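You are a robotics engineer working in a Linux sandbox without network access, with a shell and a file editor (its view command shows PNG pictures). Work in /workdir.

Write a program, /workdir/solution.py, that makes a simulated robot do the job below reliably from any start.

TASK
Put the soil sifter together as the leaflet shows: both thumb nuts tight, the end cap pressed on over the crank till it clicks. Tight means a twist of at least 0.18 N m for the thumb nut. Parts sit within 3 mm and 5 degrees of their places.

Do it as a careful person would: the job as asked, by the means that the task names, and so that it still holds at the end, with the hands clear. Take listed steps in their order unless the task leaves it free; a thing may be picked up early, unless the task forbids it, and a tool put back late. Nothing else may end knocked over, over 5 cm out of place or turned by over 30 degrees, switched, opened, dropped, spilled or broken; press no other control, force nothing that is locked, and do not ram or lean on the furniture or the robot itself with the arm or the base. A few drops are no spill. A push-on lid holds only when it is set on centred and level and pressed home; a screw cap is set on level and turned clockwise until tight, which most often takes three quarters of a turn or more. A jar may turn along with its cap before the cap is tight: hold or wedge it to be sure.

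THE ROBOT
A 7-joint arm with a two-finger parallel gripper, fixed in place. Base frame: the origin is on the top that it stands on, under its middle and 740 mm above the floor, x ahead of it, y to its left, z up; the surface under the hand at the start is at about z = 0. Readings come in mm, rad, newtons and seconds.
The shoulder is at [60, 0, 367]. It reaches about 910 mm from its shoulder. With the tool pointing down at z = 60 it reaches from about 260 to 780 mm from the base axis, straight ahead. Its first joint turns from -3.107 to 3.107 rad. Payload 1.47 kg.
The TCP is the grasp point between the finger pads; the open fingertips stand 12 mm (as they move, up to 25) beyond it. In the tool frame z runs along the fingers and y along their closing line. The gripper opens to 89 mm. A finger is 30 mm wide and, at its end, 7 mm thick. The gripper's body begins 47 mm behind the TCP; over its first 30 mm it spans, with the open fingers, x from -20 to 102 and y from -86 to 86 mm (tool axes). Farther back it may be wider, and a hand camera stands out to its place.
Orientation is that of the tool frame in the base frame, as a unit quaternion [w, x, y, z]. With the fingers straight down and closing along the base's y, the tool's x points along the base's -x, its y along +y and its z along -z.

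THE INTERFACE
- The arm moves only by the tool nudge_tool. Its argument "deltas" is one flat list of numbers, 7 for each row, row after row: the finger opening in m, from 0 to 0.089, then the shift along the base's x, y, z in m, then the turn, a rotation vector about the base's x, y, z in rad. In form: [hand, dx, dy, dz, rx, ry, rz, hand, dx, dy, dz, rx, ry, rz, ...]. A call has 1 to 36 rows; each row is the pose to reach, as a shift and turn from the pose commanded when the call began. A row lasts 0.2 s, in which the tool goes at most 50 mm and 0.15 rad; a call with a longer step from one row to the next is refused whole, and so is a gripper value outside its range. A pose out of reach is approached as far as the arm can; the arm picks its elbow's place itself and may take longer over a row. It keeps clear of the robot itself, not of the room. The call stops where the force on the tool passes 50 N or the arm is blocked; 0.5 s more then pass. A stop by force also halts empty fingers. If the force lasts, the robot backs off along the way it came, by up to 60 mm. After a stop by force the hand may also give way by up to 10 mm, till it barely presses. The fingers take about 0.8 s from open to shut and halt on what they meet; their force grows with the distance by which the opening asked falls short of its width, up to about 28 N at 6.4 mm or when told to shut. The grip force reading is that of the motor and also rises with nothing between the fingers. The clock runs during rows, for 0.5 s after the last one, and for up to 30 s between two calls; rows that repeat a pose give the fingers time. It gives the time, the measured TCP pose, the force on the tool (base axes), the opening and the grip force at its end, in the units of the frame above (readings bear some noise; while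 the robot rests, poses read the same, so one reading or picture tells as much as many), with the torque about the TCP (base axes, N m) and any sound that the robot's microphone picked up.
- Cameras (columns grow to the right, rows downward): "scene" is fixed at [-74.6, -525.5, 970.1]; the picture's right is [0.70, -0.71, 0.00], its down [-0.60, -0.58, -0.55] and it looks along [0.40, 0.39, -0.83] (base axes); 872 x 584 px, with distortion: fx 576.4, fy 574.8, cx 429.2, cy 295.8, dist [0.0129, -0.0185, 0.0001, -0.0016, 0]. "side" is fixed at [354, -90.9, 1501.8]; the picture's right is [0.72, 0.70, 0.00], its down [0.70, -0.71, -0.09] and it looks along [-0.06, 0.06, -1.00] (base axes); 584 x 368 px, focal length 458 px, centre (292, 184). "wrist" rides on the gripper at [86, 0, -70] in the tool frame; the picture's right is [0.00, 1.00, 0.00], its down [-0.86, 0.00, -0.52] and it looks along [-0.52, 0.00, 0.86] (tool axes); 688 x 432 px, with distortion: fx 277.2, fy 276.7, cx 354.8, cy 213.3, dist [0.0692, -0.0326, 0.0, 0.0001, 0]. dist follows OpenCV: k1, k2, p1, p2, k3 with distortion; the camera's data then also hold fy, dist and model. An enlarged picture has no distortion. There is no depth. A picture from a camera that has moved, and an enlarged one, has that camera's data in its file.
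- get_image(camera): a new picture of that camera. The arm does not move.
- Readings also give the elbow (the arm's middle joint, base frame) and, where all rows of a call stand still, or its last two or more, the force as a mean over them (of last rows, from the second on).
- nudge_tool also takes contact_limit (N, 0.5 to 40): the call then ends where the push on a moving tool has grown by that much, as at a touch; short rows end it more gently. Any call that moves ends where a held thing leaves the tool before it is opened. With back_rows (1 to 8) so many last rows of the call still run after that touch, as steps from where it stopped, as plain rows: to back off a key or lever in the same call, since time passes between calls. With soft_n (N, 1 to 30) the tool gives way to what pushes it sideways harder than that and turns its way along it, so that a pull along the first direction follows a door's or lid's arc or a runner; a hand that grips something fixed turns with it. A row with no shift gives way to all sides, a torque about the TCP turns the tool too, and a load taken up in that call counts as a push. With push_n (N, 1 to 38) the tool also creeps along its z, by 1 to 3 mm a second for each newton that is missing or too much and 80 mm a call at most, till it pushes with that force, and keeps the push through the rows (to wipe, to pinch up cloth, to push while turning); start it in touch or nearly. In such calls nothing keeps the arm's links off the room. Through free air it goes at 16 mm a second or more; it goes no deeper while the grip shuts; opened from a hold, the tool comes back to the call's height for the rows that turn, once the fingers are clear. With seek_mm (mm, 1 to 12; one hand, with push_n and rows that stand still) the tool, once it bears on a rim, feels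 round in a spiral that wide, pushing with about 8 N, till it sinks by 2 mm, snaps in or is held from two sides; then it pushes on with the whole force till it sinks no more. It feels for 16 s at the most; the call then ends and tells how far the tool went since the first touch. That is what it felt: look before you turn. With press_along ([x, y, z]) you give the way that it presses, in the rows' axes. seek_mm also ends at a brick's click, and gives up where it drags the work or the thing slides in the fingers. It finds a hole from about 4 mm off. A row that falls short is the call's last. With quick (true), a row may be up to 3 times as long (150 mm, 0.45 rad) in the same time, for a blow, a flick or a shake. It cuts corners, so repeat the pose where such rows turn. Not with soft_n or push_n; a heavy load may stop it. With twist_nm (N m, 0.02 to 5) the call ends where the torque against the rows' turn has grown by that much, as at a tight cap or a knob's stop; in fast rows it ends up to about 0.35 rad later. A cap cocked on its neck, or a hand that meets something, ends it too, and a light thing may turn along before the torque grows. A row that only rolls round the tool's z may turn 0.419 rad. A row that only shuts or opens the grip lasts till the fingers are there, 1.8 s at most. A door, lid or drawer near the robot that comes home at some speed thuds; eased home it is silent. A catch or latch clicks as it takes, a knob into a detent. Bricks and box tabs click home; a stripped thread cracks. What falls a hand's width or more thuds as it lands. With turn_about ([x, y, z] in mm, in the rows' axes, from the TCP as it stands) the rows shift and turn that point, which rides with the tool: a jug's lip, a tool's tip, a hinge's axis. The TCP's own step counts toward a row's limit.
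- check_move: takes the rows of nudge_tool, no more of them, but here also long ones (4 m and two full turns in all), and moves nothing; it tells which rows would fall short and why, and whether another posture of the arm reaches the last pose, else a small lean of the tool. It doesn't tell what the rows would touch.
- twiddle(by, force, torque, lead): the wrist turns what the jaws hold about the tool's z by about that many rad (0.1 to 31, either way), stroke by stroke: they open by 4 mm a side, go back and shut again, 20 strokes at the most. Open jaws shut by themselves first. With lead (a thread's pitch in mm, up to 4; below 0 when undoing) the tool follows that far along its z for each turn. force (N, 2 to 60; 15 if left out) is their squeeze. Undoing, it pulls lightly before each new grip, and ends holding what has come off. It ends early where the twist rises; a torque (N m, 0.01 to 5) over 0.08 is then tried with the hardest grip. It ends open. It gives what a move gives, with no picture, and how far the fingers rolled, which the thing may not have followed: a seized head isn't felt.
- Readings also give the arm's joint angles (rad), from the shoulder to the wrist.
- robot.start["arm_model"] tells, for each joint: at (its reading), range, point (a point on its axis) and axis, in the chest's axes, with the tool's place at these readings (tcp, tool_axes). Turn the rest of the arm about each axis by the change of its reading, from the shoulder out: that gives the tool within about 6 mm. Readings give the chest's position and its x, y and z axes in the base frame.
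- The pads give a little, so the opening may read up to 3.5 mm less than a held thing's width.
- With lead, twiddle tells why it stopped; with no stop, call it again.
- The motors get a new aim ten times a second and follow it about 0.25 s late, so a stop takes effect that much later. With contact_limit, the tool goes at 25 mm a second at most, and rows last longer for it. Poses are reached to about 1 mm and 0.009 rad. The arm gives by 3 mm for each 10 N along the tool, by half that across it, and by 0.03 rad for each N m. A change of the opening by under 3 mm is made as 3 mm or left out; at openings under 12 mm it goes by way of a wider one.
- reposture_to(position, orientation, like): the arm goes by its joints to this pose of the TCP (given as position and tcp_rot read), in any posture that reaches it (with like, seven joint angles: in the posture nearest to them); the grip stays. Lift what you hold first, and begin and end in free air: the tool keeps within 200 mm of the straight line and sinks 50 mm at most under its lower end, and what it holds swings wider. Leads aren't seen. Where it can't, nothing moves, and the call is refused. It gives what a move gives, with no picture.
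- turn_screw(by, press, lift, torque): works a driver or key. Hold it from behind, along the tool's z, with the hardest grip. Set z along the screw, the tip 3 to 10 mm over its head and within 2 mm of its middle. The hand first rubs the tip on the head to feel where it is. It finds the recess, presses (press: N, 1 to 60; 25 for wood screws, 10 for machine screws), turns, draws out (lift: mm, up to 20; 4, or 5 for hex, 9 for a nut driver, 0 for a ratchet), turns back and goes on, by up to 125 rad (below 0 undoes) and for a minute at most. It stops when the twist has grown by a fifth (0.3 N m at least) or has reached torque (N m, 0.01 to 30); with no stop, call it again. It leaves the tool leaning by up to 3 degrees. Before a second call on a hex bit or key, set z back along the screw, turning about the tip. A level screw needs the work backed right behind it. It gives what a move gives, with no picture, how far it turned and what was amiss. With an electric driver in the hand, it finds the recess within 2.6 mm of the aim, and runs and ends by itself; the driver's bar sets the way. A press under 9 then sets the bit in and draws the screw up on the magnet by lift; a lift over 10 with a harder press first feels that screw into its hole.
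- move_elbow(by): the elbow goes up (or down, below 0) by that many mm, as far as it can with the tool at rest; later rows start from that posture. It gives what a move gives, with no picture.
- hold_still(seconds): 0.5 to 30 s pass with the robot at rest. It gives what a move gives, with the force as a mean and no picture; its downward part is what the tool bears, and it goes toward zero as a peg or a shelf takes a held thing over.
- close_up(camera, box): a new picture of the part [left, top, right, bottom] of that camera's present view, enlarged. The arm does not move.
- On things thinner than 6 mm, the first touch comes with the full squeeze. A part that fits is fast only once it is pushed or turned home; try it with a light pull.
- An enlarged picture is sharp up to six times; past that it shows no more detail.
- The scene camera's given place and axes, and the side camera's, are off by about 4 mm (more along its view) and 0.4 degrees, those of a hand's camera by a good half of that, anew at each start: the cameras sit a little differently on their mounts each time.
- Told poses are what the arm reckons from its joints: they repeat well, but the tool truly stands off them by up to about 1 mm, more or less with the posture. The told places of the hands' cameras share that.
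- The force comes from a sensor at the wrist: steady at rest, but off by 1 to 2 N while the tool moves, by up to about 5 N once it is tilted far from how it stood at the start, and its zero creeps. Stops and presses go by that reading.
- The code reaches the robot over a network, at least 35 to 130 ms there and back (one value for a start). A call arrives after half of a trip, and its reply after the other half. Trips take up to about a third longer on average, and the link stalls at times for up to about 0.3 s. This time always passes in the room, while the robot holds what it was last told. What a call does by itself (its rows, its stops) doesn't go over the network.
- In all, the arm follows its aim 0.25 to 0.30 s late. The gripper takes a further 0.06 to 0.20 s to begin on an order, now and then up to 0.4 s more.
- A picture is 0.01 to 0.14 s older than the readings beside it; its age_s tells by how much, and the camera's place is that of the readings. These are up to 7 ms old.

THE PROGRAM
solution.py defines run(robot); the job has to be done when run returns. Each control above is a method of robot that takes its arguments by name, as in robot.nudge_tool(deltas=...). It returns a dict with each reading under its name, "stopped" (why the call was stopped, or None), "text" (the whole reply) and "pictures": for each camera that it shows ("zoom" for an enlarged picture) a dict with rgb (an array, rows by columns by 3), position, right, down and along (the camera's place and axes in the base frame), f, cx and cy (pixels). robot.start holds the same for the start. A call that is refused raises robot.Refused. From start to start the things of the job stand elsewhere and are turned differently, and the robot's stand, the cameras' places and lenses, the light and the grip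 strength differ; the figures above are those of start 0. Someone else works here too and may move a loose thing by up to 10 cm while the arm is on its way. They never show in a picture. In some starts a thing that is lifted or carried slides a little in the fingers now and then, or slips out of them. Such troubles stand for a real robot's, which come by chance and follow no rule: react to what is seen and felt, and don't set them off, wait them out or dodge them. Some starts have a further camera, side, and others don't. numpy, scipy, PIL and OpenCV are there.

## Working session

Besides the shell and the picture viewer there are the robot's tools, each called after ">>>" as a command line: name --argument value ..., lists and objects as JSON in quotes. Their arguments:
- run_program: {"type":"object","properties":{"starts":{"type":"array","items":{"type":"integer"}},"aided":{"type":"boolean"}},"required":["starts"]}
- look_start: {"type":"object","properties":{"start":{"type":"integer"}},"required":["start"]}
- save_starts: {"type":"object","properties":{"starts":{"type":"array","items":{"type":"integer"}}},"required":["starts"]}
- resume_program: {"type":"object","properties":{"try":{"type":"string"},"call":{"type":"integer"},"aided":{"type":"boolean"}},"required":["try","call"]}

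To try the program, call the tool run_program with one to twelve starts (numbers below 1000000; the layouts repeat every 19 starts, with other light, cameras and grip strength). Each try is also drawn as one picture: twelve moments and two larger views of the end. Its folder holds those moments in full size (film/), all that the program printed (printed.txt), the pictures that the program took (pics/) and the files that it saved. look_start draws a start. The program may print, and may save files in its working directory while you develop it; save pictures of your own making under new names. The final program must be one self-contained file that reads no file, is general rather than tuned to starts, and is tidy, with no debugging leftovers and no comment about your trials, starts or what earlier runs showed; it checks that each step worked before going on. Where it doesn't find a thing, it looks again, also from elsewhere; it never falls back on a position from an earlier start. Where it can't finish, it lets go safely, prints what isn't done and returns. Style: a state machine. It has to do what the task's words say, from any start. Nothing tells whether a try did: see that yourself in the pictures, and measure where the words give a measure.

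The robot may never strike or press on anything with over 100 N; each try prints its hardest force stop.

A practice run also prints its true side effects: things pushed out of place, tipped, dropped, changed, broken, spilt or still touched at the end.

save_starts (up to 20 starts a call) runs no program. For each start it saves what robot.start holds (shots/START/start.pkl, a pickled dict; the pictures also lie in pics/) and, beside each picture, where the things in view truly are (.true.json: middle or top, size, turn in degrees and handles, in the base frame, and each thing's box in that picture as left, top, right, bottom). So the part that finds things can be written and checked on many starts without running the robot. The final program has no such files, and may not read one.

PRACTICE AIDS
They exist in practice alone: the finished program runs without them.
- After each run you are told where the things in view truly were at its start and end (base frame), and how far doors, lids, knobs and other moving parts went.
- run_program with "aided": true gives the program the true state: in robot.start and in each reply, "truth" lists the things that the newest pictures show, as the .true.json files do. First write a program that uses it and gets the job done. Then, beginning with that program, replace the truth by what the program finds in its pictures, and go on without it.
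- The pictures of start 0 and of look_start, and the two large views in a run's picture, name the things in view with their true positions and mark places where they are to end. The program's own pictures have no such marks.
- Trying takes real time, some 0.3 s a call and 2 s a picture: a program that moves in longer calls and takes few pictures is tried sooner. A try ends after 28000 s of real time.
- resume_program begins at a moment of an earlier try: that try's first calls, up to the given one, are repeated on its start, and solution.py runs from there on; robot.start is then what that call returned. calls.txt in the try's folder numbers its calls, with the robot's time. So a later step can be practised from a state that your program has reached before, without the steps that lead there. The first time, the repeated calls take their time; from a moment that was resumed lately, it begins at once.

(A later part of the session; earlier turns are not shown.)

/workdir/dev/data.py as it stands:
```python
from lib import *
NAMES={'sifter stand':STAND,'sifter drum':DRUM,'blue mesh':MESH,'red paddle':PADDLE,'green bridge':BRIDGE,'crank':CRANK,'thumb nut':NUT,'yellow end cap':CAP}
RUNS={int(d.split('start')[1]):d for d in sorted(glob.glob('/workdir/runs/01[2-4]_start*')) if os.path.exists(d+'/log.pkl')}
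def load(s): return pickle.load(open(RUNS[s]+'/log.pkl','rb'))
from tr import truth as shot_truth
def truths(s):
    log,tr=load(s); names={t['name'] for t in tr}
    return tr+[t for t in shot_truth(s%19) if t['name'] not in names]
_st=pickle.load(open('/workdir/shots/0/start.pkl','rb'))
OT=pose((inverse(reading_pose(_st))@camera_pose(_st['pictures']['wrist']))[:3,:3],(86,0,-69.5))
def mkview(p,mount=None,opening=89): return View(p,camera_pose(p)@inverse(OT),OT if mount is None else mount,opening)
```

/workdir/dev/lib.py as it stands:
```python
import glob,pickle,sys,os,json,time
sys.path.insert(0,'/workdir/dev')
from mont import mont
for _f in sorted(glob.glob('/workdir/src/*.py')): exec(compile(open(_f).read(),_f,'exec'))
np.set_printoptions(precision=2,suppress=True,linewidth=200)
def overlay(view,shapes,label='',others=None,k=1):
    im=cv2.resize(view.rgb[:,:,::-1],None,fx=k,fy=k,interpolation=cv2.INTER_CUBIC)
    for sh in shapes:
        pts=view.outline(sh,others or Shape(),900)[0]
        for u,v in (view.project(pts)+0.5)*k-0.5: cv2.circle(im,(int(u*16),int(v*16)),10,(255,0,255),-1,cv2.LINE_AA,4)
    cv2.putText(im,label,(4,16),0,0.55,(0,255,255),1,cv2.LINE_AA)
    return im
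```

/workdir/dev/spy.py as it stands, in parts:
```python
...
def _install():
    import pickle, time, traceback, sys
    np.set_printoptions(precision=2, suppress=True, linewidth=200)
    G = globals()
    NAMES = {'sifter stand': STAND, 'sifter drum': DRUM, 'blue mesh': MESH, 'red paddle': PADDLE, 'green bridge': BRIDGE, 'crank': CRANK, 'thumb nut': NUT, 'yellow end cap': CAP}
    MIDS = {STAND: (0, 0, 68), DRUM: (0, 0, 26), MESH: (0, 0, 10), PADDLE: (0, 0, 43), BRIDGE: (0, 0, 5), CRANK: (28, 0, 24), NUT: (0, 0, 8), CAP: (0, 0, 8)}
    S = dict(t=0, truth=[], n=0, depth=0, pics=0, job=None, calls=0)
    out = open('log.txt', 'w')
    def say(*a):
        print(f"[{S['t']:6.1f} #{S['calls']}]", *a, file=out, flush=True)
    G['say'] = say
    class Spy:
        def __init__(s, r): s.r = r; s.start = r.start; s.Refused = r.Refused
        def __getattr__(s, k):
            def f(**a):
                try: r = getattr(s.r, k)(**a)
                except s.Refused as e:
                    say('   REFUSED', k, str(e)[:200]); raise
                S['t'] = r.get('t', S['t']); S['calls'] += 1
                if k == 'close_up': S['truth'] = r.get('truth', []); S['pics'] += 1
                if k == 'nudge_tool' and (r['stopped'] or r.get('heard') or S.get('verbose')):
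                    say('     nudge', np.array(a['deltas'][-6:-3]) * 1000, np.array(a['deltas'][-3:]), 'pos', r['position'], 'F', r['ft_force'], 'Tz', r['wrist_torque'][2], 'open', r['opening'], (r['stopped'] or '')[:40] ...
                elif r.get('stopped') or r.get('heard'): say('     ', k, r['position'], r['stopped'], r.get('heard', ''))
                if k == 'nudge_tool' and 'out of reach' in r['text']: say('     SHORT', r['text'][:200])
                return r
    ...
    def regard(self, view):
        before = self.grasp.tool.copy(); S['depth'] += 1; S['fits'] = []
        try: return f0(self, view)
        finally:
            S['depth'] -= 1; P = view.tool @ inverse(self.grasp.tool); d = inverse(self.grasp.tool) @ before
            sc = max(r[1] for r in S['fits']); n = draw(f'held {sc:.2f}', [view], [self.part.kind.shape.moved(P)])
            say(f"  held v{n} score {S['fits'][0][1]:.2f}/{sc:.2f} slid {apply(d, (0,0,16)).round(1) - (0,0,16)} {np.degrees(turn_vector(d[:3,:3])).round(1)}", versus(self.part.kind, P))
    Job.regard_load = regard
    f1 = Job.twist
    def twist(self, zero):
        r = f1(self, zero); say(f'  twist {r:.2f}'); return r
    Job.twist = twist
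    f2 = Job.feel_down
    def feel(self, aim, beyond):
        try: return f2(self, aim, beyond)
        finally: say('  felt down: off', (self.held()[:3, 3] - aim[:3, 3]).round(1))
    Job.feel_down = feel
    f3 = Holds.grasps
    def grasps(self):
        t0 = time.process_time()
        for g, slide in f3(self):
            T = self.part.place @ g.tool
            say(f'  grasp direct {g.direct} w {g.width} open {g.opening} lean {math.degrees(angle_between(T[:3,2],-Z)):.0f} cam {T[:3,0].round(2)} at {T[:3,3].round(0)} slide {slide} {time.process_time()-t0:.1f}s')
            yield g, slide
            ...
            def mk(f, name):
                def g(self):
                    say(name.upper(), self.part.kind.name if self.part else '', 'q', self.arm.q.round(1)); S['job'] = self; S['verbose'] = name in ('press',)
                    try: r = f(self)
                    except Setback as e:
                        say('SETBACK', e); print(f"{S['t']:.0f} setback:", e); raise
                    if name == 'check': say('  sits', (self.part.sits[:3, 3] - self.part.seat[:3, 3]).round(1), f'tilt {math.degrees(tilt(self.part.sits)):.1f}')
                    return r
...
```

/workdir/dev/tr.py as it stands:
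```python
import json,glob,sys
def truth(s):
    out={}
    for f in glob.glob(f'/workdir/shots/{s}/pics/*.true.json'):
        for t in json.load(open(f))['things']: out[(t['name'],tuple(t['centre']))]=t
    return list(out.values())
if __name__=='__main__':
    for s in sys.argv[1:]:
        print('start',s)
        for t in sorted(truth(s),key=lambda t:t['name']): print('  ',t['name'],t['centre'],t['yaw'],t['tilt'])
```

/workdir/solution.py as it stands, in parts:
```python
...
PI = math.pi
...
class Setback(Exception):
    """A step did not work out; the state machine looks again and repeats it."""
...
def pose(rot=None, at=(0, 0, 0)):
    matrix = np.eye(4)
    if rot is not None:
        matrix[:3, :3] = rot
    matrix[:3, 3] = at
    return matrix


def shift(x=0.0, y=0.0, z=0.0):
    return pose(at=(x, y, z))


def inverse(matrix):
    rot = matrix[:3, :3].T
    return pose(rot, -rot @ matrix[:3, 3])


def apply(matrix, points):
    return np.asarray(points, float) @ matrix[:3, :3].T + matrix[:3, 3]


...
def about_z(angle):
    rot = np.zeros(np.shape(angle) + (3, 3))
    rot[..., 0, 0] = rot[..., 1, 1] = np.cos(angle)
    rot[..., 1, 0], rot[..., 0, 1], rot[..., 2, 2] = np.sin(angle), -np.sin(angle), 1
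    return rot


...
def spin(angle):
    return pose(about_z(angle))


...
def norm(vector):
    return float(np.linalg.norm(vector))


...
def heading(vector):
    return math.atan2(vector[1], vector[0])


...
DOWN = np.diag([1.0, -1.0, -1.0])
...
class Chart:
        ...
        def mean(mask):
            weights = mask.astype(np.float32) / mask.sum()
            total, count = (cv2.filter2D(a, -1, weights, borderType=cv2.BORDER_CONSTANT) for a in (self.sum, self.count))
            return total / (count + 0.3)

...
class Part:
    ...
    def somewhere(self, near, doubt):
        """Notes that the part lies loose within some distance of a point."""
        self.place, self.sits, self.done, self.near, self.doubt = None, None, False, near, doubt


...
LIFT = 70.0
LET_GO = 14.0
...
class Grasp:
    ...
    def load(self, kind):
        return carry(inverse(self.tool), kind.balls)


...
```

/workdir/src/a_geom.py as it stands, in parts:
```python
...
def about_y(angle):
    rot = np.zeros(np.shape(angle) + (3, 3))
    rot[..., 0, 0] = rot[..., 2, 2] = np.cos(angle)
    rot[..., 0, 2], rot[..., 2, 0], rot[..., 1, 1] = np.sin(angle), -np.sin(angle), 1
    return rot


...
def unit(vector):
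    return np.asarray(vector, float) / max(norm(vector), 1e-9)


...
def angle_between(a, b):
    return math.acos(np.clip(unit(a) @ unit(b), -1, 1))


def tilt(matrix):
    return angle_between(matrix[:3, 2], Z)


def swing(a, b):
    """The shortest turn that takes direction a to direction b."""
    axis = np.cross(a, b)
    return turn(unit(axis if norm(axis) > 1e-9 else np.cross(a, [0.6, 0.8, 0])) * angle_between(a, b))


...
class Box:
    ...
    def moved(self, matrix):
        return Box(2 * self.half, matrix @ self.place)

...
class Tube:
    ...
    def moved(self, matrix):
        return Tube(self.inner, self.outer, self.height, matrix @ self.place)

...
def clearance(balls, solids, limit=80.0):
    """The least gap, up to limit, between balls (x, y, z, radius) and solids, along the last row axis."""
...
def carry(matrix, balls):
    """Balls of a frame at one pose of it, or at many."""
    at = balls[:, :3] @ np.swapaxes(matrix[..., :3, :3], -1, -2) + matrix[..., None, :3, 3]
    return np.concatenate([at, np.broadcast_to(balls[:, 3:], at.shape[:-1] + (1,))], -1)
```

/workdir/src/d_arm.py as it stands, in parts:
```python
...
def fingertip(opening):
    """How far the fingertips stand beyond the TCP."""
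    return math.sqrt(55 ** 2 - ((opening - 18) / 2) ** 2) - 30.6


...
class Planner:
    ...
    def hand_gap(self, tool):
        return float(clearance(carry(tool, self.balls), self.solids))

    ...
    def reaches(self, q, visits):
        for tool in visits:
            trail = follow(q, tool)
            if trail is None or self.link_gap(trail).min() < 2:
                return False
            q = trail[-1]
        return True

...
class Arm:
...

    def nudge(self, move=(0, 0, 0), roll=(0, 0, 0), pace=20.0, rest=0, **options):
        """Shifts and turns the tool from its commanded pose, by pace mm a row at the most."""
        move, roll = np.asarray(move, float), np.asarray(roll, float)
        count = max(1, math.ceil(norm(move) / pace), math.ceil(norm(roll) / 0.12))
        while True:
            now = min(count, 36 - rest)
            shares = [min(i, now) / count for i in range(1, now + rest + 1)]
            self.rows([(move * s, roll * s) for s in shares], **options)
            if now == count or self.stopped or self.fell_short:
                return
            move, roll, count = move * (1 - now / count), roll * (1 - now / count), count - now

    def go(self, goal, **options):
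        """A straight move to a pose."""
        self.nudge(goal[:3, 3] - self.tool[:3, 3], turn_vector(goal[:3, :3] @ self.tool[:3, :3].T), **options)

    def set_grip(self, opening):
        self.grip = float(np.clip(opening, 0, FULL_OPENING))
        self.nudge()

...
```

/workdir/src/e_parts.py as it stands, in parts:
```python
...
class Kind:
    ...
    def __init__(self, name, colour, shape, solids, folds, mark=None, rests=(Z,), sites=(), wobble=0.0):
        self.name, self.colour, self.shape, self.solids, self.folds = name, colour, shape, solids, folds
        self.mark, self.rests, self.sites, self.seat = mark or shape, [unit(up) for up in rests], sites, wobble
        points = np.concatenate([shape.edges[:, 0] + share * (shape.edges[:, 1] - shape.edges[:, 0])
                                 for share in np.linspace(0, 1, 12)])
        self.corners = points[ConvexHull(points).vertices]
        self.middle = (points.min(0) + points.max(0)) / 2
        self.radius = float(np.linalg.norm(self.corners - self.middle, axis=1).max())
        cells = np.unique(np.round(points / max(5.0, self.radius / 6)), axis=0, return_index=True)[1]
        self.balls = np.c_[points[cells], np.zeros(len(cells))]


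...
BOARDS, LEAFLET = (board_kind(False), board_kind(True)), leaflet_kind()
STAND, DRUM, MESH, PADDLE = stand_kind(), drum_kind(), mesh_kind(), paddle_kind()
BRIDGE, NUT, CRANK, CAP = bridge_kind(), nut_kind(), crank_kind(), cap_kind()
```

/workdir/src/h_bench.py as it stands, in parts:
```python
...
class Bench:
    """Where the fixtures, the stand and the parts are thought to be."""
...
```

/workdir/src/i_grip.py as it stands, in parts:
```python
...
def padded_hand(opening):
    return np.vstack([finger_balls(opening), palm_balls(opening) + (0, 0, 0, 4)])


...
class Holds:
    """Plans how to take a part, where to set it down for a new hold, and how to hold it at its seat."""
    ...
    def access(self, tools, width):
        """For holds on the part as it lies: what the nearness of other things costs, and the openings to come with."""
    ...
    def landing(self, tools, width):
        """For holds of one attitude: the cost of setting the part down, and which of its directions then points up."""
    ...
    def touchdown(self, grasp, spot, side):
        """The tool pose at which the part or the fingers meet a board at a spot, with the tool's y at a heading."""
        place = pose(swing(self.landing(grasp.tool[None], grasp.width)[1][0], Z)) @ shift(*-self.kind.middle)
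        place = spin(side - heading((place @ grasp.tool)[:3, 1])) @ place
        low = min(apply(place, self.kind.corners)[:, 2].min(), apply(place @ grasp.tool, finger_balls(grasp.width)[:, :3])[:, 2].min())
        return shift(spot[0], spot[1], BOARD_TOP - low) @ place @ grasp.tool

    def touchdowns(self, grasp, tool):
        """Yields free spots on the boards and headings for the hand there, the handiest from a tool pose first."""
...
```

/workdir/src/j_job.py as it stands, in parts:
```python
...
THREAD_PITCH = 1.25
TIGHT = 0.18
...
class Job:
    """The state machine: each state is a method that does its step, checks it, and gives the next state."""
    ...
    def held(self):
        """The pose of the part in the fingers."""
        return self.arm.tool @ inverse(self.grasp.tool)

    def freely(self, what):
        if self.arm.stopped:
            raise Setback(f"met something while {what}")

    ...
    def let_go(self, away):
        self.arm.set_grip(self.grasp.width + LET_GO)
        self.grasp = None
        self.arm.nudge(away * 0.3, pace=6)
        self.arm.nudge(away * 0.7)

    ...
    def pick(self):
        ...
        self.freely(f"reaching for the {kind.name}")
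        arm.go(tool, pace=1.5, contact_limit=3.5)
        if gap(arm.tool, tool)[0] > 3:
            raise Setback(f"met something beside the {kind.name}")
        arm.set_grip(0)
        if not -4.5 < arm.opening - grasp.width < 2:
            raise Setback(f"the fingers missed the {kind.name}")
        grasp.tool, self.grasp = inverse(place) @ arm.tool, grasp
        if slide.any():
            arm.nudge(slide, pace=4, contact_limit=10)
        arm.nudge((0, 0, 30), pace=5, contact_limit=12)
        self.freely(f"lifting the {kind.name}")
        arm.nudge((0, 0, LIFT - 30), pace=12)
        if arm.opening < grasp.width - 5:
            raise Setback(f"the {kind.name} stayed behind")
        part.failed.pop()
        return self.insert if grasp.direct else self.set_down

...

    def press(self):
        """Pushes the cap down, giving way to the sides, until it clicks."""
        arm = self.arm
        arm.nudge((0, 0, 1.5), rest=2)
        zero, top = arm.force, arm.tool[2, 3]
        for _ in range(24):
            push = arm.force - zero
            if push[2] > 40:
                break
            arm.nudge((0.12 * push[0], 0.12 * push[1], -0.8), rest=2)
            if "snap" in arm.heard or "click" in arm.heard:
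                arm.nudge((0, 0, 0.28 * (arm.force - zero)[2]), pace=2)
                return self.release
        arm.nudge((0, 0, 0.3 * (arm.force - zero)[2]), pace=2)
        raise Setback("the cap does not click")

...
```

```bash
cd /workdir; ls -la --time-style=full-iso runs/018_start9/v05[5-9].jpg runs/018_start9/v06*.jpg | cut -c30-; ls -la --time-style=full-iso runs/010_start9/pics/*.png runs/011_start9/pics/*.png runs/011_start9/*.* runs/010_start9/*.* | awk '{print $7,$9}' | cut -c1-8,19- | column -c 200; cat runs/010_start9/printed.txt | cut -c1-200 | sed -n 1,19p;  cat runs/010_start9/printed.txt | cut -c1-200 | tail -22
```

```text
0 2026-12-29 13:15:40.205553037 +0000 runs/018_start9/v055.jpg
0 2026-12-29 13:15:40.244485365 +0000 runs/018_start9/v056.jpg
9 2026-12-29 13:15:44.127368332 +0000 runs/018_start9/v057.jpg
5 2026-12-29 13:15:44.160152365 +0000 runs/018_start9/v058.jpg
7 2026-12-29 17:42:24.173090718 +0000 runs/018_start9/v059.jpg
3 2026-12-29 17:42:24.180695794 +0000 runs/018_start9/v060.jpg
6 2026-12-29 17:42:37.022662258 +0000 runs/018_start9/v061.jpg
9 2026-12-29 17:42:59.994284429 +0000 runs/018_start9/v062.jpg
taken ['stopped', 'text', 'taken', 'truth', 'pictures']
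twiddle t 234.6 pos [253.2 116.3 155.2] F [-0.43  0.2   0.15] T [-0.03, -0.09, -0.01] open 43.5 0.0 stop None {'fingers rolled': 16.232, 'strokes': 6}
t: 234.6
position: [253.2, 116.3, 155.2]
tcp_rot: [0.003, -0.34, 0.941, 0.001]
ft_force: [-0.6, 0.1, 0.3]
mean force: [-0.43, 0.2, 0.15]
wrist_torque: [-0.03, -0.09, -0.01]
opening: 43.5
grasp_force: 0.0
joint angles: [0.072, -0.614, 0.67, 3.07, 0.618, 0.665, 2.588]
elbow: [-77.1, 23.1, 629.9]
chest position: [-0.1, -0.1, 366.9]
chest axes: [[1.0, 0.0, 0.0], [0.0, 1.0, 0.0], [0.0, 0.0, 1.0]]
fingers rolled: 16.232
strokes: 6
  pic nut [([254.0, 117.0, 138.0], 41.0, 0), ([315.0, -288.0, 17.0], 49.0, 0)]
grip t 236.1 pos [253.3 116.3 155.2] F [-0.47  0.14  0.42] T [-0.05, -0.09, 0.01] open 28.8 28.0 stop None {}
twist t 237.3 pos [253.3 116.3 155.2] F [-0.28 -0.33  0.24] T [0.07, -0.08, -0.04] open 28.8 27.9 stop None {}
press t 441.3 pos [342.8  81.4 190.7] F [-0.25  0.21  6.59] T [0.13, 0.02, -0.02] open 19.5 28.0 stop None {}
  pic cap [([343.0, 82.0, 172.0], -82.0, 0)]
press t 442.6 pos [342.7  81.9 190.6] F [-0.17  0.5   7.96] T [0.1, 0.0, -0.02] open 19.5 28.4 stop None {}
  pic cap [([343.0, 82.0, 172.0], -82.0, 0)]
press t 443.9 pos [343.3  82.2 190.2] F [-0.78  0.66  9.94] T [0.1, 0.04, -0.03] open 19.5 28.1 stop None {}
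  pic cap [([344.0, 82.0, 172.0], -82.0, 0)]
press t 445.2 pos [343.3  82.2 190.2] F [-0.75  0.31 10.57] T [0.09, 0.03, -0.03] open 19.5 27.8 stop None {}
  pic cap [([344.0, 82.0, 172.0], -82.0, 0)]
press t 446.6 pos [343.8  81.8 190.5] F [-1.37  0.91 12.73] T [0.07, 0.04, -0.03] open 19.5 28.9 stop None {}
  pic cap [([344.0, 82.0, 172.0], -82.0, 1)]
press t 447.9 pos [344.6  82.1 189.2] F [-0.33  0.65 12.93] T [0.05, 0.03, -0.02] open 19.5 27.7 stop None {}
  pic cap [([345.0, 82.0, 171.0], -84.0, 8)]
press t 449.2 pos [344.8  82.4 188.1] F [ 0.44  0.3  12.16] T [0.05, 0.03, -0.02] open 19.5 27.3 stop None {}
  pic cap [([346.0, 82.0, 171.0], -85.0, 15)]
press t 450.5 pos [344.8  81.8 187.1] F [ 0.43  0.57 12.79] T [0.07, 0.02, -0.01] open 19.5 27.9 stop None {}
  pic cap [([345.0, 82.0, 170.0], -86.0, 19)]
press t 451.8 pos [344.8  82.1 186. ] F [ 0.29  0.69 11.86] T [0.09, 0.02, -0.02] open 19.5 28.1 stop None {}
  pic cap [([346.0, 82.0, 169.0], -86.0, 26)]
press t 453.1 pos [344.   81.8 183.8] F [-0.2   1.18 12.13] T [0.1, -0.03, -0.01] open 19.5 27.4 stop None {}
  pic cap [([344.0, 82.0, 167.0], -86.0, 26)]
opened t 455.1 pos [343.7  81.7 184. ] F [-0.17 -0.03  0.61] T [0.01, -0.01, -0.02] open 45.3 0.0 stop None {}
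  pic yellow end cap placed [([342.0, 80.0, 168.0], -87.0, 23)]bash: column: command not found
```

```bash
cd /workdir; for r in 010 011; do ls -la --time-style=full-iso runs/${r}_start9/pics/*.png runs/${r}_start9/*.* | awk '{print substr($7,1,8), $9}' | sed 's#runs/...._*start9/##; s#pics/##' | tr '\n' ';'; echo; echo; done; sed -n 20,60p runs/010_start9/printed.txt | cut -c1-170 | grep -v "^twist\|pic"; grep -c . runs/018_start9/calls.txt; grep nudge runs/018_start9/log.txt | awk 'NR%40==0' | cut -c1-190
```

```text
00:00:00 calls.txt;00:00:00 film.png;11:58:05 log.pkl;00:00:00 123_zoom.png;00:00:00 124_wrist.png;00:00:00 126_scene.png;00:00:00 129_zoom.png;00:00:00 142_zoom.png;00:00:00 143_zoom.png;00:00:00 148_zoom.png;00:00:00 154_zoom.png;00:00:00 156_zoom.png;00:00:00 158_zoom.png;00:00:00 162_zoom.png;00:00:00 165_zoom.png;00:00:00 168_zoom.png;00:00:00 169_zoom.png;00:00:00 172_zoom.png;00:00:00 177_zoom.png;00:00:00 179_zoom.png;00:00:00 181_zoom.png;00:00:00 186_zoom.png;00:00:00 187_zoom.png;00:00:00 190_zoom.png;00:00:00 195_zoom.png;00:00:00 197_zoom.png;00:00:00 199_zoom.png;00:00:00 202_zoom.png;00:00:00 205_zoom.png;00:00:00 207_zoom.png;00:00:00 209_zoom.png;00:00:00 211_zoom.png;00:00:00 213_zoom.png;00:00:00 215_zoom.png;00:00:00 217_zoom.png;00:00:00 219_zoom.png;00:00:00 221_zoom.png;00:00:00 223_zoom.png;00:00:00 225_zoom.png;00:00:00 228_zoom.png;11:58:05 printed.txt;11:46:45 solution.py;

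00:00:00 calls.txt;00:00:00 film.png;12:19:40 log.pkl;00:00:00 166_zoom.png;00:00:00 167_wrist.png;00:00:00 169_scene.png;00:00:00 172_zoom.png;00:00:00 188_zoom.png;00:00:00 192_zoom.png;00:00:00 195_zoom.png;00:00:00 205_zoom.png;00:00:00 211_zoom.png;00:00:00 216_zoom.png;00:00:00 221_zoom.png;00:00:00 238_zoom.png;00:00:00 242_zoom.png;00:00:00 243_zoom.png;00:00:00 248_zoom.png;00:00:00 254_zoom.png;00:00:00 256_zoom.png;00:00:00 258_zoom.png;00:00:00 262_zoom.png;00:00:00 263_zoom.png;00:00:00 266_zoom.png;00:00:00 271_zoom.png;00:00:00 273_zoom.png;00:00:00 275_zoom.png;00:00:00 279_zoom.png;00:00:00 282_zoom.png;00:00:00 284_zoom.png;00:00:00 286_zoom.png;00:00:00 288_zoom.png;00:00:00 290_zoom.png;00:00:00 292_zoom.png;00:00:00 294_zoom.png;00:00:00 297_zoom.png;12:19:40 printed.txt;12:00:47 solution.py;

opened t 247.0 pos [253.2 116.4 155.2] F [-0.21 -0.09  0.01] T [0.02, -0.04, -0.01] open 49.5 0.0 stop None {}
at grasp t 258.4 pos [ 315.5 -288.6   34.6] F [-0.4 -0.1 -0.1] T [0.01, -0.07, -0.01] open 49.5 0.1 stop None {}
closed t 259.8 pos [ 315.1 -288.1   34.6] F [-0.32 -0.18  0.08] T [0.03, -0.03, -0.01] open 28.8 27.4 stop None {}
lifted30 t 261.6 pos [ 315.1 -288.2   64.6] F [-0.29  0.06 -0.09] T [-0.02, -0.03, -0.01] open 28.8 27.6 stop None {}
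lifted t 264.6 pos [ 315.2 -287.3  234.9] F [-0.56  0.04 -0.02] T [0.01, -0.07, -0.02] open 28.8 28.3 stop None {}
near t 269.1 pos [428.3  45.1 174.2] F [-0.14 -0.09 -0.21] T [0.01, -0.04, -0.01] open 28.8 27.9 stop None {}
touch t 270.8 pos [428.3  45.2 160.7] F [-0.4  0.1  0.5] T [0.01, -0.05, 0.02] open 28.8 27.4 stop stopped in row 5: the force on the tool changed by as much as was asked
twiddle t 333.5 pos [427.8  45.2 156.9] F [-0.27 -0.3   0.31] T [0.05, -0.02, -0.01] open 42.9 0.1 stop None {'fingers rolled': 18.326, 'strokes': 7}
twiddle t 394.1 pos [428.   45.6 153.5] F [-0.27  0.02  0.35] T [0.01, -0.02, -0.02] open 42.9 0.1 stop None {'fingers rolled': 15.708, 'strokes': 6}
opened t 395.6 pos [428.   45.6 153.5] F [-0.27  0.01  0.34] T [0.01, -0.04, -0.01] open 49.5 0.0 stop None {}
at grasp t 403.8 pos [ 415.1 -334.5   34.2] F [ 0.  -0.3  0.3] T [0.05, 0.01, -0.02] open 43.5 0.1 stop None {}
closed t 405.2 pos [ 415.1 -334.3   34.3] F [-0.15 -0.33  0.52] T [0.02, -0.01, -0.03] open 21.9 28.0 stop None {}
lifted30 t 407.0 pos [ 415.3 -334.3   64.4] F [-0.31  0.   -0.3 ] T [0.0, -0.03, -0.02] open 21.9 28.2 stop None {}
lifted t 410.0 pos [ 415.4 -334.1  235.1] F [-0.32 -0.29 -0.03] T [0.06, -0.03, -0.02] open 21.9 27.5 stop None {}
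near t 414.4 pos [341.3  80.6 197.8] F [ 0.   -0.34 -0.67] T [0.1, -0.04, -0.01] open 21.9 27.4 stop None {}
touch t 417.4 pos [341.5  81.  162.2] F [-0.3 -0.4  0.2] T [0.1, -0.05, -0.01] open 21.9 28.2 stop stopped in row 11: the force on the tool changed by as much as was aske
opened t 418.8 pos [341.5  81.  162.1] F [-0.3  -0.42  0.06] T [0.08, -0.03, -0.02] open 45.3 0.0 stop None {}
3954
[ 836.8 #561]      nudge [ 0.    0.   -0.42] [ 0.    0.   -2.09] pos [253.8, 116.5, 154.1] F [-0.2, 0.5, -0.1] Tz -0.4 open 27.9 stopped in row 2: the torque grew by the 
[1179.6 #881]      nudge [ 0.    0.   -0.42] [ 0.    0.   -2.09] pos [253.8, 116.2, 153.9] F [-0.6, 0.6, 0.1] Tz -0.41 open 27.9 stopped in row 2: the torque grew by the 
[1527.3 #1201]      nudge [ 0.    0.   -0.42] [ 0.    0.   -2.09] pos [254.3, 116.4, 153.8] F [0.2, 1.6, -0.5] Tz -0.41 open 27.9 stopped in row 2: the torque grew by the 
[1870.4 #1521]      nudge [ 0.    0.   -0.42] [ 0.    0.   -2.09] pos [254.0, 116.7, 153.9] F [-0.7, 1.4, 0.0] Tz -0.37 open 27.9 stopped in row 2: the torque grew by the 
[2214.5 #1841]      nudge [ 0.    0.   -0.42] [ 0.    0.   -2.09] pos [253.9, 116.3, 154.4] F [-1.7, 1.0, -0.2] Tz -0.4 open 27.9 stopped in row 2: the torque grew by the 
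[2573.9 #2165]      nudge [ 0.    0.   -0.42] [ 0.    0.   -2.09] pos [254.0, 117.1, 154.6] F [-1.1, 1.0, -0.1] Tz -0.3 open 27.9 stopped in row 2: the torque grew by the 
[2918.4 #2485]      nudge [ 0.    0.   -0.42] [ 0.    0.   -2.09] pos [253.6, 117.0, 153.5] F [-1.5, 1.1, 0.7] Tz -0.41 open 27.9 stopped in row 2: the torque grew by the 
[3268.6 #2805]      nudge [ 0.    0.   -0.42] [ 0.    0.   -2.09] pos [253.5, 116.5, 154.0] F [-1.6, 0.5, 0.6] Tz -0.36 open 27.9 stopped in row 3: the torque grew by the 
[3610.2 #3125]      nudge [ 0.    0.   -0.42] [ 0.    0.   -2.09] pos [253.7, 117.0, 153.9] F [-1.0, 1.6, 0.4] Tz -0.3 open 27.9 stopped in row 2: the torque grew by the 
[3956.9 #3445]      nudge [ 0.    0.   -0.42] [ 0.    0.   -2.09] pos [253.5, 116.9, 153.9] F [-2.0, 0.3, 0.4] Tz -0.42 open 27.9 stopped in row 2: the torque grew by the 
[4302.4 #3765]      nudge [ 0.    0.   -0.42] [ 0.    0.   -2.09] pos [253.4, 116.8, 153.9] F [-2.4, 1.8, 0.7] Tz -0.43 open 27.9 stopped in row 2: the torque grew by the 
```

```bash
cd /workdir
python - <<'E'
def sub(path, a, b):
    s=open(path).read(); assert s.count(a)==1,(path,a,s.count(a)); open(path,'w').write(s.replace(a,b))
sub('src/e_parts.py','self.sites, self.seat =','self.sites, self.wobble =')
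sub('src/d_arm.py','''pace=20.0, rest=0, **options):
        """Shifts and turns the tool from its commanded pose, by pace mm a row at the most."""''','''pace=20.0, rest=0, whirl=0.12, **options):
        """Shifts and turns the tool from its commanded pose, by pace mm and whirl rad a row at the most."""''')
sub('src/d_arm.py','math.ceil(norm(roll) / 0.12)','math.ceil(norm(roll) / whirl)')
s=open('src/j_job.py').read()
a=s.index('    def twist(self, zero):'); b=s.index('    def press(self):')
s=s[:a]+'''    def regrip(self, tool):
        """Opens the fingers, rolls the hand to a pose and takes the nut again; gives the torque that is read with no load."""
        arm, width = self.arm, self.grasp.width
        arm.set_grip(width + 12)
        arm.go(tool, whirl=0.4, quick=True)
        zero = arm.torque[2]
        arm.set_grip(0)
        if not -4 < arm.opening - width < 2:
            raise Setback("the nut is not on its stud")
        return zero

    def final_twist(self, zero):
        """Turns the nut on in small steps; true once the twist is well over what counts as tight."""
        twists = []
        for _ in range(14):
            self.arm.nudge(roll=(0, 0, -0.04 if twists and twists[-1] > 0.1 else -0.07), rest=1)
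            twists.append(self.arm.torque[2] - zero)
            if len(twists) > 2 and np.mean(twists[-3:]) > TIGHT + 0.09:
                return True
        return np.mean(twists[-6:]) > TIGHT + 0.02

    def tighten(self):
        """Screws the nut down stroke by stroke, each as wide as there is room for."""
        arm, width = self.arm, self.grasp.width
        planner = self.bench.planner(width + LET_GO, self.part)
        nut = self.held()[:3, 3]
        upright = pose(about_z(heading(arm.tool[:3, 0])) @ DOWN, nut + (3 + fingertip(width)) * Z)
        ends = []
        for sign in (1, -1):
            steps = [upright @ spin(sign * count * PI / 6) for count in range(1, 6 - sum(ends))]
            clear = list(itertools.takewhile(lambda tool: planner.hand_gap(tool) > 1.5 and planner.reaches(arm.q, [tool]), steps))
            ends.append(len(clear))
        ahead, back = np.array(ends) * PI / 6
        stroke, lead, travel = ahead + back, THREAD_PITCH / (2 * PI), max(0.0, (inverse(self.bench.stand) @ self.held())[2, 3] - self.part.seat[2, 3])
        if stroke < 1:
            raise Setback("there is no room to turn the nut")
        arm.nudge((0, 0, -0.4), (0, 0, -ahead), turn_about=(nut - arm.tool[:3, 3]).tolist(), twist_nm=0.2)
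        for turned in np.arange(ahead, 9 * 2 * PI, stroke):
            begin = shift(z=-min(lead * turned, travel)) @ upright @ spin(-back)
            self.regrip(begin)
            arm.nudge((0, 0, -lead * stroke), (0, 0, -stroke), whirl=0.25, quick=True, twist_nm=0.2)
            if arm.stopped and self.final_twist(self.regrip(begin)):
                return self.release
        self.let_go(LIFT * Z)
        self.part.somewhere(nut, 15)
        raise Setback("the nut does not get tight")

'''+s[b:]
open('src/j_job.py','w').write(s)
sub('src/j_job.py','''        if slide.any():
            arm.nudge(slide, pace=4, contact_limit=10)
        arm.nudge((0, 0, 30), pace=5, contact_limit=12)
        self.freely(f"lifting the {kind.name}")
''','''        aside = apply(inverse(self.bench.stand), place[:3, 3]) - part.seat[:3, 3]
        if kind is NUT and grasp.direct and norm(aside[:2]) < 2.5 and aside[2] < 6:
            return self.tighten
        if slide.any():
            arm.nudge(slide, pace=4, contact_limit=10)
        arm.nudge((0, 0, 30), pace=4, contact_limit=9)
        if arm.stopped:
            self.grasp = None
            raise Setback(f"the {kind.name} is caught on something")
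''')
s=open('dev/spy.py').read()
a=s.index('    f1 = Job.twist'); b=s.index('    f2 = Job.feel_down')
s=s[:a]+'''    f1 = Job.final_twist
    def twist(self, zero):
        S['verbose'] = True; say('  final twist, zero', zero); r = f1(self, zero); S['verbose'] = False; say('  ->', r); return r
    Job.final_twist = twist
    if SKIP_NUTS:
        def quick_nut(self):
            self.part.seat = shift(z=7) @ self.part.seat; return self.release
        Job.tighten = quick_nut
'''+s[b:]
s=s.replace("            def f(**a):\n","            def f(**a):\n                if S['t'] > SIM_CAP or time.time() - T0 > REAL_CAP: raise RuntimeError('dev cap')\n")
s=s.replace("    G = globals()\n","    G = globals(); T0 = time.time()\n")
s=s.replace("say(name.upper(), self.part.kind.name if self.part else '', 'q', self.arm.q.round(1))","say(name.upper(), self.part.kind.name if self.part else '', 'q', self.arm.q.round(1), f'real {time.time()-T0:.0f}')")
open('dev/spy.py','w').write(s)
E
cat > dev/mk.sh <<'E'
#!/bin/bash
# mk.sh final | mk.sh dev SKIP_NUTS SIM_CAP REAL_CAP
cd /workdir
if [ "$1" = final ]; then cat src/*.py > solution.py; else (cat src/*.py; echo "SKIP_NUTS, SIM_CAP, REAL_CAP = $2, $3, $4"; cat dev/spy.py) > solution.py; fi
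python -c "exec(open('solution.py').read().replace(\"open('log.txt', 'w')\",\"open('/tmp/log.txt','w')\"))"; wc -l solution.py
E
dev/mk.sh dev True 1100 1100
```

```text
2080 solution.py
```

```bash
cd /workdir/dev; cat > t19.py <<'E'
from data import *
def mkbench(s):
    tr=shot_truth(s); b=Bench(); st=[t for t in tr if 'stand' in t['name']][0]
    R=about_z(PI/4 if s==3 else 0); bd=[t for t in tr if 'board' in t['name']][0]
    y0=(R.T@bd['centre'])[1]+(305 if 'right' in bd['name'] else -310); x0=(R.T@np.array([643,196,0]))[0]-590 if s==3 else 0
    b.leaflet=pose(R,R@(494+x0,y0,0)); b.stand=pose(about_z(math.radians(st['yaw'])),np.array(st['centre'])*(1,1,0))
    b.boards=[(BOARDS[0],pose(R,R@(300+x0,y0+310,0))),(BOARDS[1],pose(R,R@(310+x0,y0-305,0)))]
    return b
def lie(kind,up,yaw,xy,ground):
    P=pose(about_z(yaw)@swing(unit(up),Z))@shift(*-kind.middle); low=apply(P,kind.corners)[:,2].min()
    return shift(xy[0],xy[1],ground-low)@P
def trial(b,kind,P,tag):
    for p in b.parts: p.place=p.sits=None
    part=[p for p in b.parts if p.kind is kind][0]
    for p in b.parts:
        if p is part: break
        p.sits=p.seat
    part.place=P; t0=time.time(); h=Holds(b,part); g=next(h.grasps(),None); t1=time.time()
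    if g is None: print(tag,'NO GRASP',f'{t1-t0:.1f}s'); return
    g,slide=g; T=P@g.tool; txt=f'{tag}: {t1-t0:.1f}s direct {g.direct} w {g.width} open {g.opening} lean {math.degrees(angle_between(T[:3,2],-Z)):.0f} camz {T[2,0]:.2f} slide {slide}'
    if not g.direct:
        c,up=h.landing(g.tool[None],g.width); e=next(h.touchdowns(g,T),None)
        if e is None: print(txt,'NO SPOT'); return
        D=h.touchdown(g,*e); Q=D@inverse(g.tool)
        txt+=f' | land cost {c[0]:.1f} part tilt {math.degrees(tilt(Q)):.0f} lean {math.degrees(angle_between(D[:3,2],-Z)):.0f} camz {D[2,0]:.2f} drop {apply(Q,kind.corners)[:,2].min()-9:.1f} at {e[0][:2]} {time.time()-t1:.1f}s'
    print(txt,flush=True)
if __name__=='__main__':
    b=mkbench(0)
    for yaw in (0.3,2.5):
        trial(b,PADDLE,lie(PADDLE,PADDLE.rests[1],yaw,(406,-353),9),'paddle lying')
        trial(b,NUT,lie(NUT,X,yaw,(282,-505),0),'nut side')
        trial(b,NUT,lie(NUT,-Z,yaw,(382,-505),0),'nut upside')
        trial(b,NUT,lie(NUT,(0.8,0,1),yaw,(382,-505),0),'nut leaning')
        trial(b,CAP,lie(CAP,X,yaw,(458,-496),0),'cap side')
        trial(b,CAP,lie(CAP,-Z,yaw,(492,-499),0),'cap upside')
        trial(b,CRANK,lie(CRANK,Y,yaw,(499,-511),0),'crank side')
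        trial(b,CRANK,lie(CRANK,CRANK.rests[0],yaw,(330,-292),9),'crank up')
        trial(b,DRUM,lie(DRUM,Z,yaw,(210,174),9),'drum under plate')
    b=mkbench(3)
    trial(b,CRANK,lie(CRANK,CRANK.rests[0],math.radians(-151),(847,-243),0),'crank far')
    trial(b,NUT,lie(NUT,(0.8,0,1),1,(763,-71),0),'nut far')
    trial(b,CAP,lie(CAP,Z,1,(707,-205),9),'cap far')
    b=mkbench(11)
    for yaw in (0.3,2.5,-1.5):
        trial(b,PADDLE,lie(PADDLE,PADDLE.rests[1],yaw,(301,-686),0),'paddle far lying')
        trial(b,CRANK,lie(CRANK,Y,yaw,(489,-622),0),'crank far side')
E
python t19.py
```

```text
paddle lying: 3.9s direct False w 13 open 39.0 lean 30 camz -0.50 slide [0. 0. 0.] | land cost 1.6 part tilt 0 lean 60 camz 0.87 drop -0.0 at [330. 326.] 1.2s
nut side: 4.7s direct False w 29 open 55.0 lean 20 camz -0.34 slide [0. 0. 0.] | land cost 2.2 part tilt 10 lean 60 camz 0.86 drop 0.0 at [ 310. -349.] 1.6s
nut upside: 2.1s direct False w 29 open 55.0 lean 40 camz 0.64 slide [0. 0. 0.] | land cost 7.6 part tilt 100 lean 40 camz -0.64 drop 0.9 at [ 310. -349.] 1.2s
nut leaning: 0.2s direct True w 29 open 55.0 lean 39 camz -0.62 slide [0. 0. 0.]
cap side: 1.5s direct False w 20 open 36.0 lean 50 camz 0.77 slide [0. 0. 0.] | land cost 1.3 part tilt 21 lean 19 camz -0.33 drop 0.0 at [ 310. -349.] 0.5s
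cap upside: 2.7s direct False w 20 open 46.0 lean 50 camz 0.77 slide [0. 0. 0.] | land cost 7.7 part tilt 100 lean 30 camz -0.50 drop 2.3 at [ 310. -349.] 1.4s
crank side: 1.1s direct False w 21 open 47.0 lean 10 camz 0.17 slide [0. 0. 0.] | land cost 6.0 part tilt 90 lean 10 camz 0.17 drop 0.0 at [ 310. -319.] 0.0s
crank up: 0.1s direct True w 22 open 48.0 lean 8 camz 0.14 slide [0. 0. 0.]
drum under plate: 0.7s direct True w 12 open 38.0 lean 0 camz 0.00 slide [24.  0.  0.]
paddle lying: 4.0s direct False w 13 open 39.0 lean 50 camz 0.77 slide [0. 0. 0.] | land cost 0.7 part tilt 0 lean 40 camz -0.64 drop 0.0 at [330. 296.] 0.2s
nut side: 3.2s direct False w 29 open 55.0 lean 20 camz -0.34 slide [0. 0. 0.] | land cost 2.2 part tilt 10 lean 60 camz 0.86 drop 0.0 at [ 310. -379.] 1.5s
nut upside: 2.2s direct False w 29 open 55.0 lean 40 camz 0.64 slide [0. 0. 0.] | land cost 7.6 part tilt 100 lean 40 camz -0.64 drop 0.9 at [ 310. -349.] 1.4s
nut leaning: 4.3s direct False w 29 open 55.0 lean 9 camz -0.15 slide [0. 0. 0.] | land cost 0.4 part tilt 0 lean 30 camz 0.50 drop 0.0 at [ 310. -349.] 0.5s
cap side: 1.3s direct False w 20 open 46.0 lean 10 camz -0.17 slide [0. 0. 0.] | land cost 2.7 part tilt 21 lean 59 camz 0.86 drop 0.0 at [ 310. -379.] 1.9s
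cap upside: 2.5s direct False w 20 open 46.0 lean 50 camz 0.77 slide [0. 0. 0.] | land cost 7.7 part tilt 100 lean 30 camz -0.50 drop 2.3 at [ 310. -349.] 1.3s
crank side: 2.0s direct False w 21 open 47.0 lean 10 camz 0.17 slide [0. 0. 0.] | land cost 6.0 part tilt 90 lean 10 camz 0.17 drop 0.0 at [ 310. -319.] 0.0s
crank up: 0.1s direct True w 22 open 48.0 lean 8 camz 0.14 slide [0. 0. 0.]
drum under plate: 0.9s direct True w 12 open 38.0 lean 0 camz 0.00 slide [24.  0.  0.]
crank far: 7.2s direct False w 21 open 47.0 lean 23 camz 0.37 slide [0. 0. 0.] | land cost 0.2 part tilt 8 lean 23 camz 0.37 drop -0.0 at [309.79 203.94] 0.3s
nut far: 1.6s direct False w 29 open 55.0 lean 29 camz -0.48 slide [0. 0. 0.] | land cost 0.3 part tilt 0 lean 10 camz 0.17 drop 0.7 at [352.22 203.94] 0.1s
cap far: 0.8s direct True w 20 open 46.0 lean 0 camz 0.00 slide [0. 0. 0.]
paddle far lying: 1.4s direct False w 13 open 39.0 lean 10 camz 0.17 slide [0. 0. 0.] | land cost 6.0 part tilt 90 lean 10 camz 0.17 drop 0.0 at [330. 129.] 0.0s
crank far side: 0.7s direct False w 21 open 47.0 lean 20 camz 0.34 slide [0. 0. 0.] | land cost 6.2 part tilt 90 lean 20 camz 0.34 drop 0.0 at [360. 159.] 0.1s
paddle far lying: 1.7s direct False w 13 open 39.0 lean 60 camz 0.87 slide [0. 0. 0.] | land cost 0.4 part tilt 0 lean 30 camz -0.50 drop -0.0 at [330. 129.] 0.0s
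crank far side NO GRASP 0.2s
paddle far lying: 0.7s direct False w 13 open 22.0 lean 15 camz 0.00 slide [0. 0. 0.] | land cost 6.0 part tilt 90 lean 0 camz 0.00 drop -0.0 at [330. 129.] 0.0s
crank far side NO GRASP 0.1s
```

```bash
cd /workdir/dev; cat > t20.py <<'E'
from t19 import *
b=mkbench(0); part=b.parts[6]; part.place=lie(CRANK,Y,0.3,(499,-411),0); h=Holds(b,part); site=CRANK.sites[1]
for side,slant in ((PI/2,0.7),(PI/2,-0.7),(-PI/2,0.7),(-PI/2,-0.7),(PI/2,-1.05),(-PI/2,1.05)):
    rot=about_z(side)@about_y(slant)@DOWN; axes=part.place[:3,:3]@rot
    spots=np.array([(x,0,z) for x in (-6,0,6) for z in (-3,1,3)],float); middle=np.array([57.2,0,32])
    tools=np.array([pose(rot,middle+rot@(s-fingertip(21)*Z)) for s in spots])
    print(side,slant,'lean',math.degrees(angle_between(axes[:,2],-Z)),h.landing(tools,21)[0],h.access(tools,21))
    T=part.place@tools; own=[s.moved(part.place) for s in CRANK.solids]
    print('   floor',clearance(carry(T,padded_hand(21)),h.ground,5.),'own',[clearance(carry(T,padded_hand(24)),[o],5.) for o in own])
E
python t20.py
```

```text
1.5707963267948966 0.7 lean 49.89295434084238 [0.76 0.76 0.76 0.76 0.76 0.76 0.76 0.76 0.76] (array([ inf,  inf,  inf,  inf,  inf,  inf,  inf,  inf, 1.39]), array([ 0.,  0.,  0.,  0.,  0.,  0.,  0.,  0., 47.]))
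   floor [-3.81 -6.39 -7.68  0.78 -1.8  -3.09  5.    2.79  1.5 ] own [array([5., 5., 5., 5., 5., 5., 5., 5., 5.]), array([5., 5., 5., 5., 5., 5., 5., 5., 5.]), array([1.54, 1.5 , 1.52, 1.5 , 1.5 , 1.5 , 1.51, 1.54, 1.5 ])]
1.5707963267948966 -0.7 lean 130.10704565915765 [0.76 0.76 0.76 0.76 0.76 0.76 0.76 0.76 0.76] (array([inf, inf, inf, inf, inf, inf, inf, inf, inf]), array([0., 0., 0., 0., 0., 0., 0., 0., 0.]))
   floor [-169.76 -167.18 -165.89 -165.17 -162.59 -161.3  -160.58 -158.   -156.71] own [array([5., 5., 5., 5., 5., 5., 5., 5., 5.]), array([5., 5., 5., 5., 5., 5., 5., 5., 5.]), array([1.51, 1.54, 1.5 , 1.5 , 1.5 , 1.5 , 1.54, 1.5 , 1.52])]
-1.5707963267948966 0.7 lean 130.10704565915765 [0.76 0.76 0.76 0.76 0.76 0.76 0.76 0.76 0.76] (array([inf, inf, inf, inf, inf, inf, inf, inf, inf]), array([0., 0., 0., 0., 0., 0., 0., 0., 0.]))
   floor [-160.58 -158.   -156.71 -165.17 -162.59 -161.3  -169.76 -167.18 -165.89] own [array([5., 5., 5., 5., 5., 5., 5., 5., 5.]), array([5., 5., 5., 5., 5., 5., 5., 5., 5.]), array([1.54, 1.5 , 1.52, 1.5 , 1.5 , 1.5 , 1.51, 1.54, 1.5 ])]
-1.5707963267948966 -0.7 lean 49.89295434084238 [0.76 0.76 0.76 0.76 0.76 0.76 0.76 0.76 0.76] (array([inf, inf, inf, inf, inf, inf, inf, inf, inf]), array([0., 0., 0., 0., 0., 0., 0., 0., 0.]))
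   floor [-10.09 -12.67 -13.95 -14.68 -17.25 -18.54 -19.27 -21.84 -23.13] own [array([5., 5., 5., 5., 5., 5., 5., 5., 5.]), array([5., 5., 5., 5., 5., 5., 5., 5., 5.]), array([1.51, 1.54, 1.5 , 1.5 , 1.5 , 1.5 , 1.54, 1.5 , 1.52])]
1.5707963267948966 -1.05 lean 150.16056848873646 [1.67 1.67 1.67 1.67 1.67 1.67 1.67 1.67 1.67] (array([inf, inf, inf, inf, inf, inf, inf, inf, inf]), array([0., 0., 0., 0., 0., 0., 0., 0., 0.]))
   floor [-211.76 -208.29 -206.56 -208.78 -205.31 -203.57 -205.79 -202.32 -200.59] own [array([5., 5., 5., 5., 5., 5., 5., 5., 5.]), array([5.  , 1.91, 0.33, 5.  , 2.75, 1.69, 5.  , 5.  , 5.  ]), array([1.5 , 1.52, 1.52, 1.52, 1.5 , 1.5 , 1.5 , 1.51, 1.5 ])]
-1.5707963267948966 1.05 lean 150.16056848873646 [1.68 1.68 1.68 1.94 2.78 3.19 3.48 4.32 6.41] (array([inf, inf, inf, inf, inf, inf, inf, inf, inf]), array([0., 0., 0., 0., 0., 0., 0., 0., 0.]))
   floor [-205.79 -202.32 -200.59 -208.78 -205.31 -203.57 -211.76 -208.29 -206.56] own [array([5., 5., 5., 5., 5., 5., 5., 5., 5.]), array([5.  , 5.  , 5.  , 5.  , 2.75, 1.69, 5.  , 1.91, 0.33]), array([1.5 , 1.51, 1.5 , 1.52, 1.5 , 1.5 , 1.5 , 1.52, 1.52])]
```

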